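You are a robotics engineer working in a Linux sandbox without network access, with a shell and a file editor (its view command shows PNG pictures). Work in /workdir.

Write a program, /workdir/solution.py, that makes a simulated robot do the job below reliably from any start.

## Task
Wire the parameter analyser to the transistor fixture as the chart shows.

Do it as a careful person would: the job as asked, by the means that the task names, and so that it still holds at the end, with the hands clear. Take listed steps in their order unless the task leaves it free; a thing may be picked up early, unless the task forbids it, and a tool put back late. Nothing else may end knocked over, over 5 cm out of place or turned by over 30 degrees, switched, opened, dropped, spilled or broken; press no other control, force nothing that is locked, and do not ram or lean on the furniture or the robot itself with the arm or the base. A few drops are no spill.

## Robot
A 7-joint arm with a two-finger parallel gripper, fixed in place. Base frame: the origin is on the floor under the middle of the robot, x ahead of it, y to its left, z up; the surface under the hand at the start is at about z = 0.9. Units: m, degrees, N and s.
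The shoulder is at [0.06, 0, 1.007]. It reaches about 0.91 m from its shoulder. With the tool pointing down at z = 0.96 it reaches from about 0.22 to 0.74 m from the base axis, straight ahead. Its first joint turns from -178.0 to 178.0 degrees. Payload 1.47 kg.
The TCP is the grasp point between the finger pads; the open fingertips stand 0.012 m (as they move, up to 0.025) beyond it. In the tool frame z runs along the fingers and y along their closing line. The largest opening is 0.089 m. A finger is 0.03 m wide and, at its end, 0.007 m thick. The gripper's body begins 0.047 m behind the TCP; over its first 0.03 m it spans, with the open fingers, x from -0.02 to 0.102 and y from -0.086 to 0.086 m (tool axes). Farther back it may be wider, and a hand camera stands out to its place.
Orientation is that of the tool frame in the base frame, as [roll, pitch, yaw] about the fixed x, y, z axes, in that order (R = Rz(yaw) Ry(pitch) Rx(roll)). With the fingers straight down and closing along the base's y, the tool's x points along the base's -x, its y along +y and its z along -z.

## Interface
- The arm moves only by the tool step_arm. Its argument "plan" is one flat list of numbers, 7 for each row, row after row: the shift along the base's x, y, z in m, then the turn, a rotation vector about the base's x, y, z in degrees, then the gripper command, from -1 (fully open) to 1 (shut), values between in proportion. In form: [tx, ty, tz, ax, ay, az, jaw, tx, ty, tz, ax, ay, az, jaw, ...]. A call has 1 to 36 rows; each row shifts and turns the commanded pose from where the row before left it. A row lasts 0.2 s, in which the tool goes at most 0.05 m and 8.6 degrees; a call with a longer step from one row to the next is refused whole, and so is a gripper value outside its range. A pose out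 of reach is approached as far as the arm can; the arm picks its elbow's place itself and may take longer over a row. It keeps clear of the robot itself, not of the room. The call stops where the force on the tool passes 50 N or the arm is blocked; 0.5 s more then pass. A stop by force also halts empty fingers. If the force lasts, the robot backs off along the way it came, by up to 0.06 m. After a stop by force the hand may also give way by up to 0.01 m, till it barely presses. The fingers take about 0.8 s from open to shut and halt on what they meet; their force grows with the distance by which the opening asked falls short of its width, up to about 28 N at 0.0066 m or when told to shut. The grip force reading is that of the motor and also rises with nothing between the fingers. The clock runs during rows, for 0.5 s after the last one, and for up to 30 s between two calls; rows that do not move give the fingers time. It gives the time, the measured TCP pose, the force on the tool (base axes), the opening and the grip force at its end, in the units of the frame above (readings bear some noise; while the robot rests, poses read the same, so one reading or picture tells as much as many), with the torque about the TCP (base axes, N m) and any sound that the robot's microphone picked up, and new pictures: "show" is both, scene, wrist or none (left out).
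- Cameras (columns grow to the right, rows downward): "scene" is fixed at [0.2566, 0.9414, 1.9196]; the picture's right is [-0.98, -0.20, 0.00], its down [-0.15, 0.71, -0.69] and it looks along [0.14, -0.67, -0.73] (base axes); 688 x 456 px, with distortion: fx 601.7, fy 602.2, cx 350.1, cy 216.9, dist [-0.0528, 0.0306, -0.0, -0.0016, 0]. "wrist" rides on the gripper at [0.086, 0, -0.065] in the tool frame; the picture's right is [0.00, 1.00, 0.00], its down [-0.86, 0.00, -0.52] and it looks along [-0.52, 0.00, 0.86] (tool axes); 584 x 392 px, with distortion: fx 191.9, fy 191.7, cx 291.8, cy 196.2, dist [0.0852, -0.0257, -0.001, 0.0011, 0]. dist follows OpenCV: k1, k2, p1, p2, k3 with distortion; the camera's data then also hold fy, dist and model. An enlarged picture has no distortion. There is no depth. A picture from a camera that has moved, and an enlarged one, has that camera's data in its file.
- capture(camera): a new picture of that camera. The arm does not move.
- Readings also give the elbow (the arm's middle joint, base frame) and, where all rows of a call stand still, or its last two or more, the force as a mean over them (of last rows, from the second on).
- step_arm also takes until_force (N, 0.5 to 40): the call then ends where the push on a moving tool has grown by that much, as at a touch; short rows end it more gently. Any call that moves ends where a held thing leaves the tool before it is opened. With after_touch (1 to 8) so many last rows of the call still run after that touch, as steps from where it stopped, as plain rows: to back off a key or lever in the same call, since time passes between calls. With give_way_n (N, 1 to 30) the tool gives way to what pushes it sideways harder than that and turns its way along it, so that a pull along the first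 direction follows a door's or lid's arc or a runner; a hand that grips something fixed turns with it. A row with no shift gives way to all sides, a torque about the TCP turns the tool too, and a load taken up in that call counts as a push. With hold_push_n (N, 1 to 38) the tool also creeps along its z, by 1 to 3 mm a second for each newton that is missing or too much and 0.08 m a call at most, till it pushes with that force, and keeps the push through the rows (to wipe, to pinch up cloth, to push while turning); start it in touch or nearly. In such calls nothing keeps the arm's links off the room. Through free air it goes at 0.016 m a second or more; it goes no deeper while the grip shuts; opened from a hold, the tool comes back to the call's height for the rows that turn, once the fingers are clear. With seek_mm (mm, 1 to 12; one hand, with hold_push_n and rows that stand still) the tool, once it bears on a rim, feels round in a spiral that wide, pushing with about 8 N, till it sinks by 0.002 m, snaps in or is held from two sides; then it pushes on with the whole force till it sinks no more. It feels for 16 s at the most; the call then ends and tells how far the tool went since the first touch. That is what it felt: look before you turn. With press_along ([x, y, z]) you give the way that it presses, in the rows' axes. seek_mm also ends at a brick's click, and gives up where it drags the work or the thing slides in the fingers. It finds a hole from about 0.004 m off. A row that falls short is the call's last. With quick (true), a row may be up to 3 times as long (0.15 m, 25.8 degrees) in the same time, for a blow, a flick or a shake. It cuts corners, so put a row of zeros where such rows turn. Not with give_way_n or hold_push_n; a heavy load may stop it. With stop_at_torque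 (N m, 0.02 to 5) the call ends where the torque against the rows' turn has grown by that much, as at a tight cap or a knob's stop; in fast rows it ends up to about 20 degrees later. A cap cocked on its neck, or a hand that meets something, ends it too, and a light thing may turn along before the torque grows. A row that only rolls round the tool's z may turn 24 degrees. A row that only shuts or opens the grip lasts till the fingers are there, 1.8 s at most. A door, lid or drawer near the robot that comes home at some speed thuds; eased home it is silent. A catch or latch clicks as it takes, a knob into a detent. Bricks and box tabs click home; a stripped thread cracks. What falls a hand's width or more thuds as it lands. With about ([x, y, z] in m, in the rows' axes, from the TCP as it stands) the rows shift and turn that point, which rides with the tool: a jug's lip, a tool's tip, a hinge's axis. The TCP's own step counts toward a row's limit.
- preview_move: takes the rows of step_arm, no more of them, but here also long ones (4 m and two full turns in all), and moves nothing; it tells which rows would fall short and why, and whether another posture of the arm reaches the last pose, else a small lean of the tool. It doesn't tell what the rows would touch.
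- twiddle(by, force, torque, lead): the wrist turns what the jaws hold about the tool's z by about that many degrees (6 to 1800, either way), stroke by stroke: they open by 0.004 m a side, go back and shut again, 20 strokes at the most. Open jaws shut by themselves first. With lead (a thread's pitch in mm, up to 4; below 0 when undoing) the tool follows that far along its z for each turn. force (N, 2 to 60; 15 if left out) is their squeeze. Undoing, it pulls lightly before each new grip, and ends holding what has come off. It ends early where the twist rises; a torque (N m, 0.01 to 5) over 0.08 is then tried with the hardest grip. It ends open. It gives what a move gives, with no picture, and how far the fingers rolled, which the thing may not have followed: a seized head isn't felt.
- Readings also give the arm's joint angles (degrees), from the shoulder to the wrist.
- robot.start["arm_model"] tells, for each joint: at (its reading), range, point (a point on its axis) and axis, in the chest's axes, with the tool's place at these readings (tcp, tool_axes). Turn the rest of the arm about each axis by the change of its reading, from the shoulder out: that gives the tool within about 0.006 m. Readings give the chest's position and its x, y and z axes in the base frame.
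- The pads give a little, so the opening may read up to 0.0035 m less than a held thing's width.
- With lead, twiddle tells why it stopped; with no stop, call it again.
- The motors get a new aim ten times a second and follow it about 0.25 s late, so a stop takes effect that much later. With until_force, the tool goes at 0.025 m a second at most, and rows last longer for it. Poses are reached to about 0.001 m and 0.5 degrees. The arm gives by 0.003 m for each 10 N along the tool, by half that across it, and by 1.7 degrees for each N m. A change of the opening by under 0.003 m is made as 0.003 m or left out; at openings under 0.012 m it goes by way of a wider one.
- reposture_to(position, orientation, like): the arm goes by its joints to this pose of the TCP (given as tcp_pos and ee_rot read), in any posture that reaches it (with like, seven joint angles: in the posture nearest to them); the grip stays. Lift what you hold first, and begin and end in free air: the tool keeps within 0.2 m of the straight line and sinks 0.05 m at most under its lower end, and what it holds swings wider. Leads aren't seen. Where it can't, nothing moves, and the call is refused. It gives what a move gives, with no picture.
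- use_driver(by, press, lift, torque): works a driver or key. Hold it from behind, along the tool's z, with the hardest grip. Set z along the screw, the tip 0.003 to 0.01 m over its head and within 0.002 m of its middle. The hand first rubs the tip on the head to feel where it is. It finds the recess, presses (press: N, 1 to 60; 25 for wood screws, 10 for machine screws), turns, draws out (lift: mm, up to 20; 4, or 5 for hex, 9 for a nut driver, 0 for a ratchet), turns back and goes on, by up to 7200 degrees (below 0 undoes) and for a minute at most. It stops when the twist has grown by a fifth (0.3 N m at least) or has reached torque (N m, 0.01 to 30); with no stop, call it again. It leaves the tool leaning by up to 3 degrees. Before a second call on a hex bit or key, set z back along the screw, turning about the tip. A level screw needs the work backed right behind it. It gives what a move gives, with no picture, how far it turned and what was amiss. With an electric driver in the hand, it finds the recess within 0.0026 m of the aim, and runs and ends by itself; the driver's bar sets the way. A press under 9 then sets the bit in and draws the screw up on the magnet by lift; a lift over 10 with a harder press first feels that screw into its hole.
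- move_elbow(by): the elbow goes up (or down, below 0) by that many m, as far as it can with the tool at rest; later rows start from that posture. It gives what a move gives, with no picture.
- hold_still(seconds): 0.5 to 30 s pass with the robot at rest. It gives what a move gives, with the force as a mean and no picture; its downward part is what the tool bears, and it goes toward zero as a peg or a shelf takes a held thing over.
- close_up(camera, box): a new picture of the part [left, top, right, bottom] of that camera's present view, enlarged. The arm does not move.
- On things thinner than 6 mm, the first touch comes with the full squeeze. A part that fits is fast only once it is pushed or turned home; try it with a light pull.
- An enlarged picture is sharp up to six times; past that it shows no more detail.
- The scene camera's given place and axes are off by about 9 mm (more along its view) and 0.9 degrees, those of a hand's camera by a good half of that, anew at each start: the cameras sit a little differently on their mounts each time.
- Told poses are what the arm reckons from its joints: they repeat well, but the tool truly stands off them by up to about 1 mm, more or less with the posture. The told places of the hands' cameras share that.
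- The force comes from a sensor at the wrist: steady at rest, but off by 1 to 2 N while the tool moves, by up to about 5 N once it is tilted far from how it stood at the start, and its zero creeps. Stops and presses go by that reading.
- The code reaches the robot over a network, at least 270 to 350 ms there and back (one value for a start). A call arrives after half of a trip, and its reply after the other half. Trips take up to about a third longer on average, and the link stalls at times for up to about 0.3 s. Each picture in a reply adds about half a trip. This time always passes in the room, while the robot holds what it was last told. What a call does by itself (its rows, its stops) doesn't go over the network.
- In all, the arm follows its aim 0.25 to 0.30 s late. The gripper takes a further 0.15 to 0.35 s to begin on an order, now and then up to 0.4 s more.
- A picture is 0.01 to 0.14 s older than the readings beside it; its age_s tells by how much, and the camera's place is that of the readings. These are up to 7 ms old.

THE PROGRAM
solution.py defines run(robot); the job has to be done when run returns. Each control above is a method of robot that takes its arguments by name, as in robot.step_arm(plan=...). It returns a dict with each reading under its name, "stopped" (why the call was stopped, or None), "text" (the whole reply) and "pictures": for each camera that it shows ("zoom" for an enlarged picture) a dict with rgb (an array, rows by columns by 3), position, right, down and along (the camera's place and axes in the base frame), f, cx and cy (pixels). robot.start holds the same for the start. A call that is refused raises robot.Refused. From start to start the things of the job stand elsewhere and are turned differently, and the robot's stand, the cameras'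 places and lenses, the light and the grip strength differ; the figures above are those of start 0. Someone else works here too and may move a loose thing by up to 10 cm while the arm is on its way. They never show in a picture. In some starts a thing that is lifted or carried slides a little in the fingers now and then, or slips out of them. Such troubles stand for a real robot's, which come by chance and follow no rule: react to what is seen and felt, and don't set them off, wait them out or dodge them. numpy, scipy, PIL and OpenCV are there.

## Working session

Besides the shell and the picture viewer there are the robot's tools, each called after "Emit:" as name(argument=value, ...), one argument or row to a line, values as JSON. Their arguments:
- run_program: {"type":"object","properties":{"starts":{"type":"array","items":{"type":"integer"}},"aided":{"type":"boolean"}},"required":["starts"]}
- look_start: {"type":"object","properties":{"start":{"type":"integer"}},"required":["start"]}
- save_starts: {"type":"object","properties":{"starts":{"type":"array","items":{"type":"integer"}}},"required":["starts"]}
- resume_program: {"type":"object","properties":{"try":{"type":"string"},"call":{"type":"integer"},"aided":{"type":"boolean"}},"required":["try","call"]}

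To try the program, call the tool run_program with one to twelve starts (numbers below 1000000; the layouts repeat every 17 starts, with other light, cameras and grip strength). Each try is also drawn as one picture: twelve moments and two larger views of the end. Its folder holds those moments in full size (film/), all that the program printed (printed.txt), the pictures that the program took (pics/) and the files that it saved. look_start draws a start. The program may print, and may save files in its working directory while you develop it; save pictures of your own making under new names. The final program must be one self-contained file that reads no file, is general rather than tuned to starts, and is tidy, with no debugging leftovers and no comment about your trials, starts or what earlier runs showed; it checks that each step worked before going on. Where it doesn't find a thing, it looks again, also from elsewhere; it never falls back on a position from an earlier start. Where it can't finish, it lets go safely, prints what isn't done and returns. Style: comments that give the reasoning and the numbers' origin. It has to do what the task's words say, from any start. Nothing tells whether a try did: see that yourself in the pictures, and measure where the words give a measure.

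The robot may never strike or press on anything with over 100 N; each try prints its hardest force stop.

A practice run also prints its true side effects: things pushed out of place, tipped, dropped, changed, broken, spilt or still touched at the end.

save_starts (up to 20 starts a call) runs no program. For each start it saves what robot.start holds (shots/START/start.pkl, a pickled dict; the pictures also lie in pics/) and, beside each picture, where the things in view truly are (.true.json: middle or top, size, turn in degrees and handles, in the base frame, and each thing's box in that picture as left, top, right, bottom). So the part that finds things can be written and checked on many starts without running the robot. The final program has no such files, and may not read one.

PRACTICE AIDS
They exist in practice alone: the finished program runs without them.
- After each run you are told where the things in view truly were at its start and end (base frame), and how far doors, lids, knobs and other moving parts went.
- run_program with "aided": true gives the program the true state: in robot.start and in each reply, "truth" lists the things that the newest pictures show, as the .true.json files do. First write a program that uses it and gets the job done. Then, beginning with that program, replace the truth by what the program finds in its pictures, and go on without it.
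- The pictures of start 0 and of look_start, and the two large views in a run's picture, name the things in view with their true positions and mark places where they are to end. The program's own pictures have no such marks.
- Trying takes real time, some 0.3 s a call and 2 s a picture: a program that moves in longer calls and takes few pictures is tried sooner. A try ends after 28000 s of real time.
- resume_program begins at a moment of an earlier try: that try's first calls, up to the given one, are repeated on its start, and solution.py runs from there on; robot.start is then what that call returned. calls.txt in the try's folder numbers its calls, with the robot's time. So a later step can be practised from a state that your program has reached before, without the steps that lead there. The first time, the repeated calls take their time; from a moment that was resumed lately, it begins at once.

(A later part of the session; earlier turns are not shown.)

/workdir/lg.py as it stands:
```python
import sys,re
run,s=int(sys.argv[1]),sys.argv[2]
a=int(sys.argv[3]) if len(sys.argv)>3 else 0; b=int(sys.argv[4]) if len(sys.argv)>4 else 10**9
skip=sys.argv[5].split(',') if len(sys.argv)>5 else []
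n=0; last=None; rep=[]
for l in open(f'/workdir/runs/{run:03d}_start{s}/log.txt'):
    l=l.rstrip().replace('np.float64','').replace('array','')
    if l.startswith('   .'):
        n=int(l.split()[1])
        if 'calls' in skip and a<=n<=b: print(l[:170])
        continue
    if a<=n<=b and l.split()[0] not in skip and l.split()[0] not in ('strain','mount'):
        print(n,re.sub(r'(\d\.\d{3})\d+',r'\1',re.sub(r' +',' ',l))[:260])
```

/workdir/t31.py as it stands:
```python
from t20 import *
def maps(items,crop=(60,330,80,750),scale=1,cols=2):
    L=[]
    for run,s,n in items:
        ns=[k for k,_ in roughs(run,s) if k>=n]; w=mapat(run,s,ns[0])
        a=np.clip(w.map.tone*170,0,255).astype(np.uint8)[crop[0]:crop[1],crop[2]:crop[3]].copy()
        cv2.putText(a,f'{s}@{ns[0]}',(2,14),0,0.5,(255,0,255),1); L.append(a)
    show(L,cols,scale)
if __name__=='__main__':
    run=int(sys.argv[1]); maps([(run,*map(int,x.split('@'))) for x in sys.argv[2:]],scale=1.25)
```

View /workdir/v/a.png

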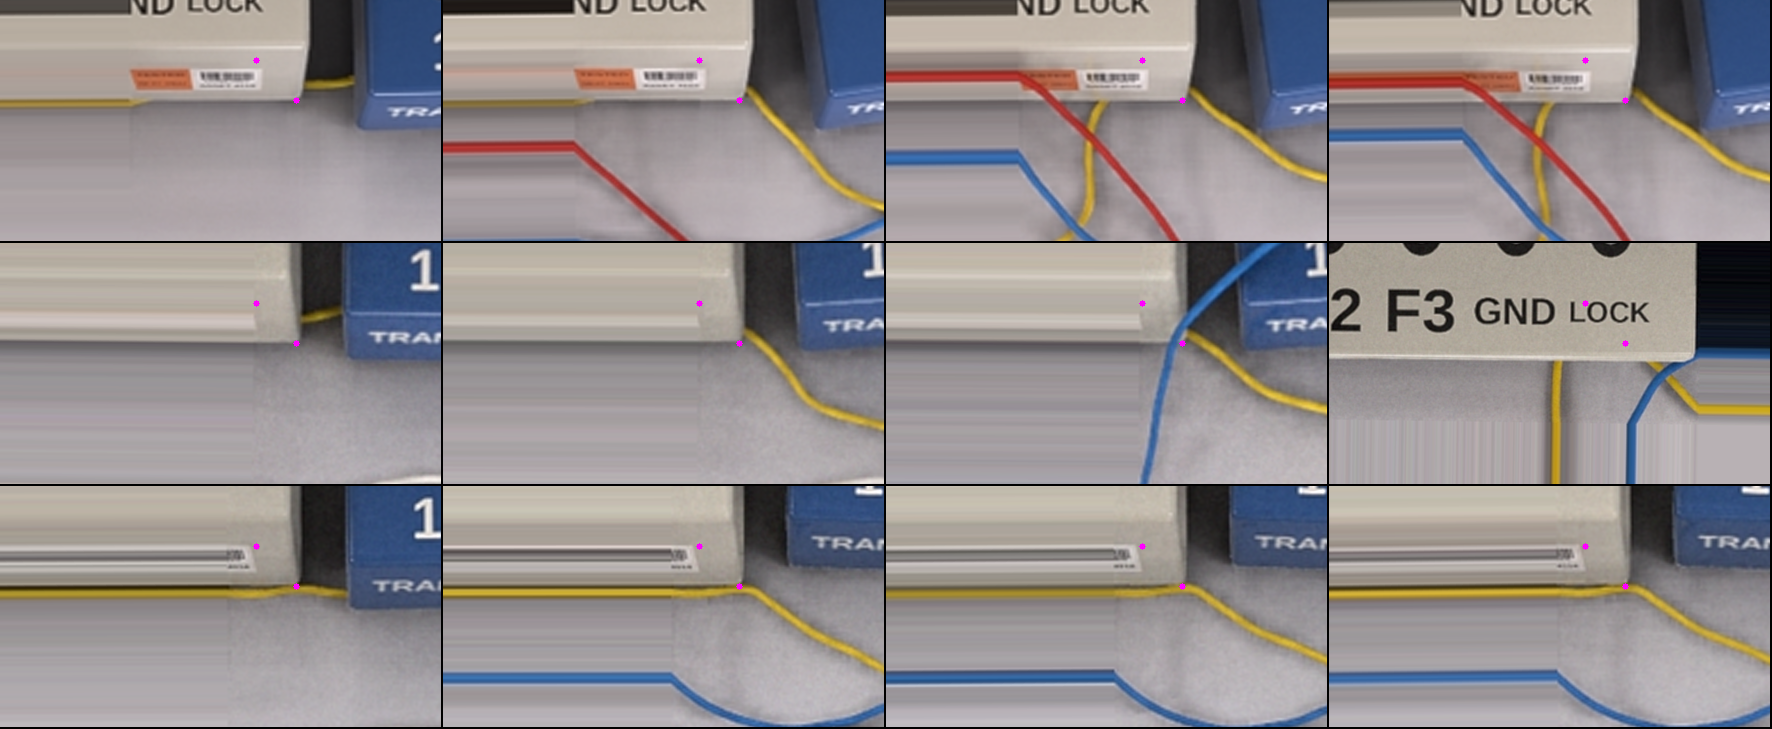

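```bash
cd /workdir && python3 lg.py 34 62 188 335 rough,push,tip | cut -c1-140; echo; python3 lg.py 34 53 186 400 rough,push,tip | cut -c1-170; echo;  python3 lg.py 34 61 748 800 push,tip | cut -c1-220; python3 t31.py 34 62@188 62@241 62@299 62@331 53@186 53@275
```

```text
188 ===== yellow fixture 5
196 close [(([ 0.626, -0.371, 0.908]), (-73.9), 0.97)]
196 others [('white', ([ 0.589, -0.379, 0.908]), (-85.4), 0.85)]
196 relocate to [ 0.532 -0.340 0.900] swing -0.500 failures 0
196 take [ 0.626 -0.371 0.900] az -74 tilt 30 roll 0 open 0.022 crowding 0.0
198 landed 1.0
200 width 0.013
205 ===== yellow fixture 5
213 close []
217 close [(([0.598, 0.272, 0.908]), (95.1), 0.9)]
217 others [('white', ([0.525, 0.280, 0.908]), (97.6), 0.91)]
217 relocate to [0.455 0.283 0.900] swing 0.0 failures 0
217 take [0.598 0.272 0.900] az 75 tilt 50 roll -20 open 0.03 crowding 0.0
219 landed -0.4
221 width 0.0
221 TROUBLE the fingers did not get hold of the lead
223 ===== yellow fixture 5
231 close []
235 close [(([0.605, 0.273, 0.908]), (92.1), 0.97)]
235 others [('white', ([0.526, 0.280, 0.908]), (97.6), 0.85)]
235 relocate to [0.456 0.279 0.900] swing 0.0 failures 1
240 TROUBLE there is no room to pinch the yellow cord
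241 ===== yellow fixture 5
249 close []
253 close [(([0.605, 0.273, 0.908]), (92.1), 0.97)]
253 others [('white', ([0.525, 0.280, 0.908]), (97.6), 0.85)]
253 relocate to [0.455 0.271 0.900] swing 0.0 failures 2
258 TROUBLE there is no room to pinch the yellow cord
259 ===== yellow fixture 5
267 close []
271 close []
275 close [(([ 0.532, -0.344, 0.908]), (-72.4), 0.97)]
275 others [('orange', ([ 0.504 , -0.363 , 0.908]), (-89.4), 0.73), ('white', ([ 0.570, -0.380, 0.908]), (-77.9), 0.89)]
275 take [ 0.532 -0.344 0.900] az -72 tilt 50 roll 0 open 0.022 crowding 0.0
277 landed 0.4
279 width 0.012
283 touch -0.7
299 ===== yellow analyser 4
307 close [(([0.605, 0.273, 0.908]), (92.1), 0.9)]
307 others [('white', ([0.525, 0.281 , 0.908]), (97.6), 0.88)]
307 relocate to [0.454 0.204 0.900] swing 0.0 failures 3
307 take [0.605 0.273 0.900] az 62 tilt 50 roll -20 open 0.031 crowding 0.0
309 landed -0.4
311 width 0.0
311 TROUBLE the fingers did not get hold of the lead
313 ===== yellow analyser 4
321 close []
325 close [(([0.612, 0.273, 0.908]), (89.1), 0.96)]
325 others []
325 relocate to [0.454 0.204 0.900] swing 0.0 failures 4
330 TROUBLE there is no room to pinch the yellow cord
331 ===== yellow analyser 4

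186 ===== yellow fixture 5
194 close []
198 close []
202 close []
211 close []
215 close []
219 close [(([ 0.444, -0.302, 0.908]), (-104.4), 0.97)]
219 others [('red', ([ 0.381, -0.239, 0.908]), (-87.4), 0.49), ('orange', ([ 0.506, -0.274, 0.908]), (-88.9), 0.54)]
219 take [ 0.444 -0.302 0.900] az -104 tilt 50 roll 0 open 0.022 crowding 3.1
221 landed 7.7
221 TROUBLE the fingers did not get hold of the lead
222 ===== yellow fixture 5
230 close []
234 close []
238 close []
247 close []
251 close []
255 close []
264 close []
268 close []
272 close [(([ 0.444, -0.302, 0.908]), (-104.4), 0.96)]
272 others [('orange', ([ 0.506, -0.272, 0.908]), (92.6), 0.48)]
272 relocate to [ 0.436 -0.223 0.900] swing 0.0 failures 1
272 take [ 0.444 -0.302 0.900] az -104 tilt 50 roll 0 open 0.022 crowding 2.2
274 landed 7.1
274 TROUBLE the fingers did not get hold of the lead
275 ===== yellow fixture 5
283 close []
287 close []
291 close []
300 close []
304 close []
308 close [(([ 0.444, -0.302, 0.908]), (-104.4), 0.97)]
308 others [('red', ([ 0.381, -0.237, 0.908]), (92.6), 0.48), ('orange', ([ 0.506, -0.274, 0.908]), (-87.4), 0.54), ('black', ([ 0.470, -0.277, 0.908]), (-82.9), 0.42)]
308 relocate to [ 0.436 -0.223 0.900] swing 0.0 failures 2
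313 cord grasp [ 0.458 -0.246 0.900] 76.958 cost 0.166 50
313 take [ 0.458 -0.246 0.900] az 77 tilt 0 roll 0 open 0.013 crowding 41.1
315 landed 13.5
315 TROUBLE the fingers did not get hold of the lead
316 ===== yellow fixture 5
324 close []
328 close []
332 close []
341 close []
345 close []
349 close [(([ 0.444, -0.302, 0.908]), (-104.4), 0.97)]
349 others [('red', ([ 0.381, -0.239, 0.908]), (-88.9), 0.48), ('orange', ([ 0.506, -0.274, 0.908]), (-88.9), 0.54)]
349 relocate to [ 0.436 -0.223 0.900] swing 0.0 failures 3
349 take [ 0.444 -0.302 0.900] az -104 tilt 50 roll 0 open 0.022 crowding 2.5
351 landed 7.9
351 TROUBLE the fingers did not get hold of the lead
352 ===== yellow fixture 5
360 close []
364 close []
368 close []
377 close []
381 close []
385 close [(([ 0.444, -0.302, 0.908]), (-104.4), 0.97)]
385 others [('orange', ([ 0.506, -0.274, 0.908]), (-87.4), 0.53), ('black', ([ 0.470, -0.277, 0.908]), (-82.9), 0.41)]
385 relocate to [ 0.439 -0.225 0.900] swing 0.0 failures 4
385 take [ 0.444 -0.302 0.900] az -104 tilt 0 roll 0 open 0.022 crowding 0.3
387 landed 0.8
389 width 0.012
394 ===== yellow fixture 5

748 ===== red analyser 0
753 rough [(([ 0.435 , -0.206, 0.907]), (-133.9), 0.87), (([ 0.487, -0.124, 0.907]), (69.1), 0.53), (([ 0.481, -0.147, 0.907]), (-99.4), 0.53)]
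756 close [(([ 0.435, -0.205, 0.908]), (-133.9), 0.95)]
756 others []
756 relocate to [ 0.395 -0.211 0.900] swing 29.499 failures 0
756 take [ 0.435 -0.205 0.900] az -134 tilt 50 roll 0 open 0.022 crowding 0.0
758 landed 0.7
760 width 0.012
765 ===== red analyser 0
770 rough [(([ 0.396 , -0.212, 0.907]), (-123.9), 0.9), (([ 0.480, -0.076, 0.907]), (59.1), 0.56), (([0.558, 0.038, 0.907]), (46.1), 0.5)]
773 close [(([ 0.395, -0.212, 0.908]), (-123.9), 0.96)]
773 others []
773 relocate to [ 0.358 -0.227 0.900] swing 19.499 failures 0
773 take [ 0.395 -0.212 0.900] az -124 tilt 50 roll 0 open 0.022 crowding 0.0
775 landed 0.7
777 width 0.013
782 ===== red analyser 0
787 rough [(([ 0.356, -0.225, 0.907]), (-130.9), 0.96), (([ 0.476, -0.076, 0.907]), (55.1), 0.54), (([0.565, 0.037, 0.907]), (44.6), 0.53)]
790 close [(([ 0.356, -0.225, 0.908]), (-129.4), 0.96)]
790 others []
790 relocate to [ 0.394 -0.238 0.900] swing 24.999 failures 0
790 take [ 0.356 -0.225 0.900] az -129 tilt 50 roll 0 open 0.022 crowding 0.0
792 landed 0.7
794 width 0.012
799 ===== red analyser 0
saved (1020, 1680, 3)
```

View /workdir/v/a.png

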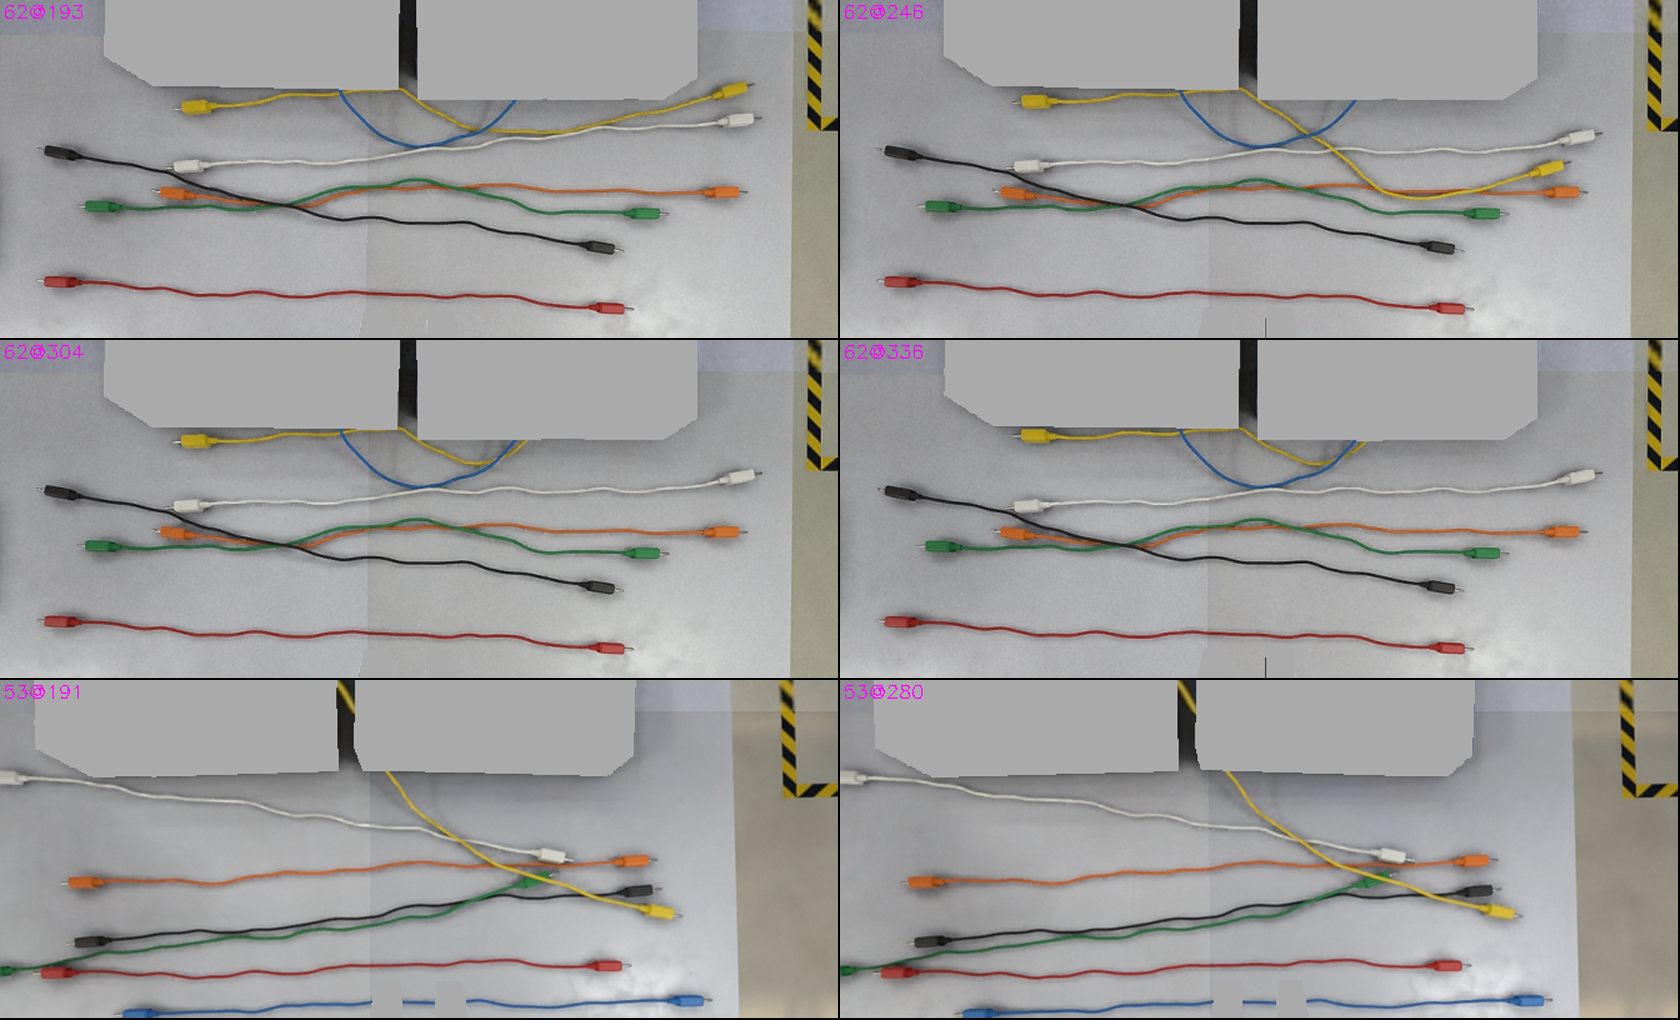

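```bash
cd /workdir && wc -l src/*.py && cat src/a_geometry.py src/b_arm.py
```

```text
  131 src/a_geometry.py
  206 src/b_arm.py
  183 src/c_boxes.py
  123 src/d_bench.py
   27 src/dev.py
  177 src/e_plugs.py
  361 src/f_handle.py
  197 src/g_wire.py
  179 src/h_free.py
  122 src/i_chart.py
   31 src/j_main.py
 1737 total
"""Wire the parameter analyser to the transistor fixture as the wiring chart shows."""
from itertools import product

import cv2
import numpy as np
from scipy import ndimage
from scipy.optimize import least_squares
from scipy.spatial.transform import Rotation

UP = np.array([0.0, 0.0, 1.0])
MAX_OPENING = 0.089


class Trouble(Exception):
    """A step did not work; the text says which."""


# ---------------------------------------------------------------- geometry

def heading(azimuth):
    """The level unit vector at this azimuth (degrees from the base's x)."""
    return np.array([np.cos(np.radians(azimuth)), np.sin(np.radians(azimuth)), 0.0])


def azimuth_of(vector):
    return float(np.degrees(np.arctan2(vector[1], vector[0])))


def wrap(angle):
    return (angle + 180.0) % 360.0 - 180.0


def turn(axis, angle):
    return Rotation.from_rotvec(np.asarray(axis, float) * angle, degrees=True).as_matrix()


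def lean(azimuth, tilt):
    """Tool axes with the camera's side toward the azimuth and the fingers tilted that way."""
    a, t = heading(azimuth), np.radians(tilt)
    z = a * np.sin(t) - UP * np.cos(t)
    x = a * np.cos(t) + UP * np.sin(t)
    return np.column_stack([x, np.cross(z, x), z])


def level_grid(centre, azimuth, half_length, half_width, cell):
    """Points of a level patch, laid out as seen from above with the azimuth at the top."""
    rows, columns = (int(round(h / cell)) for h in (half_length, half_width))
    ahead = -cell * np.arange(-rows, rows + 1)[:, None, None]
    left = -cell * np.arange(-columns, columns + 1)[None, :, None]
    return centre + ahead * heading(azimuth) + left * heading(azimuth + 90)


def grid_point(grid, row, column):
    return grid[0, 0] + row * (grid[1, 0] - grid[0, 0]) + column * (grid[0, 1] - grid[0, 0])


def peak(score):
    """Row, column (to a part of a cell, by a parabola) and value of a map's highest point."""
    i, j = np.unravel_index(np.argmax(score), score.shape)

    def offset(line, k):
        if not 0 < k < len(line) - 1:
            return 0.0
        bend = line[k - 1] - 2 * line[k] + line[k + 1]
        return 0.5 * (line[k - 1] - line[k + 1]) / bend if bend < 0 else 0.0

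    return i + offset(score[:, j], i), j + offset(score[i], j), float(score[i, j])


def correlate(image, template, mask=None):
    """Normalised correlation; flat places, where it is undefined, count as no match."""
    score = cv2.matchTemplate(np.float32(image), np.float32(template), cv2.TM_CCOEFF_NORMED,
                              mask=None if mask is None else np.float32(mask))
    return np.where(np.abs(np.nan_to_num(score, nan=9.0)) <= 1.001, score, 0.0)


# ---------------------------------------------------------------- cameras

# The hand camera's place and axes (right, down, along) in the tool frame, from the data sheet.
CAMERA_PLACE = np.array([0.0861, 0.0, -0.0655])
CAMERA_SQUINT = 31.12
CAMERA_AXES = turn([0, 1, 0], -CAMERA_SQUINT) @ turn(UP, 90)


class View:
    """A picture with its camera. mount is the true camera's shift and turn from the told one."""

    def __init__(self, picture, mount=np.zeros(6)):
        self.picture = picture
        self.rgb = picture["rgb"]
        self.focal = np.array([picture["f"], picture.get("fy", picture["f"])])
        self.middle = np.array([picture["cx"], picture["cy"]])
        self.dist = np.array(picture.get("dist", np.zeros(5)), float)
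        told = np.column_stack([picture["right"], picture["down"], picture["along"]])
        told = Rotation.from_matrix(told).as_matrix()
        self.place = picture["position"] + told @ mount[:3]
        self.axes = told @ Rotation.from_rotvec(mount[3:]).as_matrix()
        # The told camera pose is steadier than the TCP reading, so it serves as the tool's pose.
        self.tool_axes = told @ CAMERA_AXES.T
        self.tcp = picture["position"] - self.tool_axes @ CAMERA_PLACE

    def project(self, points):
        local = (np.asarray(points) - self.place) @ self.axes
        depth = np.maximum(local[..., 2], 1e-6)
        x, y = local[..., 0] / depth, local[..., 1] / depth
        k1, k2, p1, p2, _ = self.dist
        r2 = x * x + y * y
        scale = 1 + k1 * r2 + k2 * r2 * r2
        bent = np.stack([x * scale + 2 * p1 * x * y + p2 * (r2 + 2 * x * x),
                         y * scale + p1 * (r2 + 2 * y * y) + 2 * p2 * x * y], -1)
        # Beyond the picture's corners the distortion polynomial folds back.
        return np.where((r2 < 3.2)[..., None], bent * self.focal + self.middle, -1000.0)

    def ray(self, pixel):
        flat = (np.asarray(pixel, float) - self.middle) / self.focal
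        x, y = cv2.undistortPoints(flat.reshape(1, 1, 2), np.eye(3), self.dist).ravel()
        return self.axes @ np.array([x, y, 1.0])

    def on_plane(self, pixel, point, normal=UP):
        ray = self.ray(pixel)
        return self.place + ray * ((point - self.place) @ normal) / (ray @ normal)

    def sample(self, points):
        """The colours seen at a grid of points, and which of them lie in the picture."""
        pixels = np.float32(self.project(points))
        limit = np.array(self.rgb.shape[1::-1]) - 2
        colours = cv2.remap(self.rgb, pixels[..., 0], pixels[..., 1], cv2.INTER_CUBIC,
                            borderMode=cv2.BORDER_REPLICATE)
        return np.float32(colours), ((pixels >= 1) & (pixels <= limit)).all(-1)


# ---------------------------------------------------------------- the arm

class Arm:
    """Moves the tool through absolute poses; keeps the commanded pose, which the rows shift."""

    def __init__(self, robot):
        self.robot = robot
        self.reply = robot.start
        self.lens = robot.start["pictures"]["wrist"]
        self.mount = np.zeros(6)
        self.opening = robot.start["gripper_width"]
        self.heard = ""
        self.take_reading()

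    def take_reading(self, view=None):
        """Go on from where the tool is. The readings' noise is about 1 mm at the fingertips,
        so before fine work this is done with a picture, whose pose has none."""
        self.place, self.axes = (view.tcp, view.tool_axes) if view else (self.tcp, self.tool_axes)

    @property
    def tcp(self):
        return np.array(self.reply["tcp_pos"])

    @property
    def tool_axes(self):
        return Rotation.from_euler("xyz", self.reply["ee_rot"], degrees=True).as_matrix()

    @property
    def force(self):
        return np.array(self.reply["wrist_force"])

    @property
    def width(self):
        return self.reply["gripper_width"]

    @property
    def joints(self):
        return np.array(self.reply["joint angles"])

    def send(self, rows, **options):
        """Run rows of (shift, turn); True if they all ran."""
        jaw = float(np.clip(1 - 2 * self.opening / MAX_OPENING, -1, 1))
        for first in range(0, len(rows), 36):
            part = rows[first:first + 36]
            plan = [float(number) for row in part for number in (*row, jaw)]
            self.reply = self.robot.step_arm(plan=plan, **options)
            self.heard += str(self.reply.get("heard") or "")
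            for row in part:
                self.place = self.place + row[:3]
                self.axes = Rotation.from_rotvec(row[3:], degrees=True).as_matrix() @ self.axes
            # Rows that fall short are not reported as a stop, but leave the tool elsewhere too.
            if self.reply["stopped"] or "out of reach" in self.reply["text"] or np.linalg.norm(self.tcp - self.place) > 0.04:
                self.take_reading()
                return False
        return True

    def move(self, *poses, step=0.04, **options):
        """Go straight from pose to pose (place, axes); True if nothing stopped the arm."""
        rows, place, axes = [], self.place, self.axes
        for next_place, next_axes in poses:
            shift = next_place - place
            rotation = Rotation.from_matrix(next_axes @ axes.T).as_rotvec(degrees=True)
            count = int(np.ceil(max(np.linalg.norm(shift) / step, np.linalg.norm(rotation) / 8, 1)))
            rows += [np.r_[shift, rotation] / count] * count
            place, axes = next_place, next_axes
        return self.send(rows, **options)

    def shift(self, by, **options):
        return self.move((self.place + by, self.axes), **options)

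    def grip(self, opening, **options):
        self.opening = opening
        self.send([np.zeros(6)], **options)

    def reposture(self, place, axes, joints):
        """Go by the joints, which also undoes any twisted posture; True if the arm could."""
        angles = Rotation.from_matrix(axes).as_euler("xyz", degrees=True)
        try:
            self.reply = self.robot.reposture_to(position=[float(v) for v in place],
                                                 orientation=[float(v) for v in angles],
                                                 like=[float(v) for v in joints])
        except self.robot.Refused:
            return False
        self.take_reading()
        return not self.reply["stopped"]

    def look(self):
        return View(self.robot.capture(camera="wrist")["pictures"]["wrist"], self.mount)

    def expected_view(self):
        """The hand camera as it stands now, for aiming a close-up."""
        right, down, along = (self.tool_axes @ CAMERA_AXES).T
        place = self.tcp + self.tool_axes @ CAMERA_PLACE
        return View(dict(self.lens, position=place, right=right, down=down, along=along), self.mount)

    def look_at(self, points):
        """A close-up that holds these points, at most six times enlarged (no sharper beyond)."""
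        pixels = self.expected_view().project(np.reshape(points, (-1, 3)))
        size = np.array(self.lens["rgb"].shape[1::-1], float)
        low, high = np.clip(pixels.min(0), 0, size), np.clip(pixels.max(0), 0, size)
        half = size / 2 * max(((high - low) / size).max(), 1 / 6)
        middle = np.clip((low + high) / 2, half, size - half)
        box = [int(round(v)) for v in (*(middle - half), *(middle + half))]
        return View(self.robot.close_up(camera="wrist", box=box)["pictures"]["zoom"], self.mount)


def camera_pose(place, azimuth, tilt):
    """The tool pose that puts the hand camera here, looking tilt degrees from straight down."""
    axes = lean(azimuth, tilt + CAMERA_SQUINT)
    return place - axes @ CAMERA_PLACE, axes


def hand_blocks(opening):
    """The hand as blocks (x, y and z ranges in the tool frame), measured from pictures of it."""
    w = opening / 2
    finger = [(-0.016, 0.016, w, w + 0.007, -0.021, 0.024),
              (-0.008, 0.008, w, w + 0.014, -0.021, 0.013),
              (-0.014, 0.014, w, w + 0.018, -0.030, -0.016),
              (-0.007, 0.007, w, w + 0.035, -0.046, -0.028),
              (-0.008, 0.008, w, w + 0.053, -0.068, -0.042)]
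    body = [(-0.025, 0.025, -0.053, 0.053, -0.080, -0.047),
            (-0.038, 0.038, -0.053, 0.053, -0.155, -0.080),
            (-0.058, -0.035, -0.013, 0.013, -0.126, -0.086),
            (0.020, 0.102, -0.020, 0.020, -0.095, -0.050),
            (-0.050, 0.050, -0.050, 0.050, -0.300, -0.155)]
    return finger + [(x0, x1, -y1, -y0, z0, z1) for x0, x1, y0, y1, z0, z1 in finger] + body


def block_points(block, spacing):
    spans = [np.linspace(low, high, int((high - low) / spacing) + 2) for low, high in np.reshape(block, (3, 2))]
    return np.stack(np.meshgrid(*spans), -1).reshape(-1, 3)


# The camera mast on the robot's own stand, and how far the elbow's middle must keep from it.
MAST, MAST_CLEARANCE = np.array([-0.095, 0.16]), 0.125


class Chain:
    """The arm's joints, to foresee the postures that a path will bring."""

    def __init__(self, start):
        model = start["arm_model"]
        chest, chest_axes = np.array(start["chest position"]), np.array(start["chest axes"]).T
        self.zero, self.limits = np.array(model["at"]), np.array(model["range"])
        self.points = chest + np.array(model["point"]) @ chest_axes.T
        self.directions = np.array(model["axis"]) @ chest_axes.T
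        self.tcp = chest + chest_axes @ model["tcp"]
        self.axes = chest_axes @ np.array(model["tool_axes"]).T

    def forward(self, joints):
        turns = Rotation.from_rotvec(self.directions * (joints - self.zero)[:, None], degrees=True).as_matrix()
        rotation, shift, points, directions = np.eye(3), np.zeros(3), [], []
        for point, direction, own in zip(self.points, self.directions, turns):
            points.append(rotation @ point + shift)
            directions.append(rotation @ direction)
            rotation = rotation @ own
            shift = points[-1] - rotation @ point
        return rotation @ self.tcp + shift, rotation @ self.axes, np.array(points), np.array(directions)

    def reach(self, joints, place, axes):
        """The joints for a pose by the least motion, which is how the arm chooses too; or None."""
        for _ in range(25):
            tcp, tool, points, directions = self.forward(joints)
            error = np.r_[place - tcp, Rotation.from_matrix(axes @ tool.T).as_rotvec()]
            if np.abs(error).max() < 0.001:
                return joints
            jacobian = np.vstack([np.cross(directions, tcp - points).T, directions.T])
            change = jacobian.T @ np.linalg.solve(jacobian @ jacobian.T + 1e-4 * np.eye(6), error)
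            joints = joints + np.degrees(change) * min(1.0, 0.3 / np.abs(change).max())
        return None

    def strain(self, joints, poses, floor):
        """How awkward the way through these poses is: under 1 it is safe, and 0 is easy."""
        worst = 0.0
        for place, axes in poses:
            tcp, tool = self.forward(joints)[:2]
            rotation = Rotation.from_matrix(axes @ tool.T).as_rotvec()
            count = int(max(np.linalg.norm(place - tcp) / 0.06, np.linalg.norm(rotation) / 0.25)) + 1
            for part in np.arange(1, count + 1) / count:
                joints = self.reach(joints, tcp + part * (place - tcp),
                                    Rotation.from_rotvec(part * rotation).as_matrix() @ tool)
                if joints is None:
                    return np.inf
                elbow = self.forward(joints)[2][2:4]
                margin = np.minimum(joints - self.limits[:, 0], self.limits[:, 1] - joints).min()
                worst = max(worst, 1 - (margin - 6) / 24, 1 - (elbow[:, 2].min() - floor - 0.17) / 0.1,
                            1 - (np.linalg.norm(elbow[:, :2] - MAST, axis=1).min() - MAST_CLEARANCE) / 0.05)
        return worst

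    def best_posture(self, poses, floor):
        """The strain and the joints of the best elbow swing to begin these poses with."""
        place, axes = poses[0]
        bearing = azimuth_of(place)
        roll = wrap(bearing - azimuth_of(axes[:, 0]))
        best = (np.inf, None)
        for swing in (0, 25, -25, 50, -50, 80, -80):
            joints = self.reach(np.array([bearing + swing, -30, -swing, 100, 0, 80, roll]), place, axes)
            if joints is not None:
                strain = self.strain(joints, poses, floor) + abs(swing) / 500
                if strain < best[0]:
                    best = (strain, joints)
            if best[0] < 0.25:
                break
        return best
```

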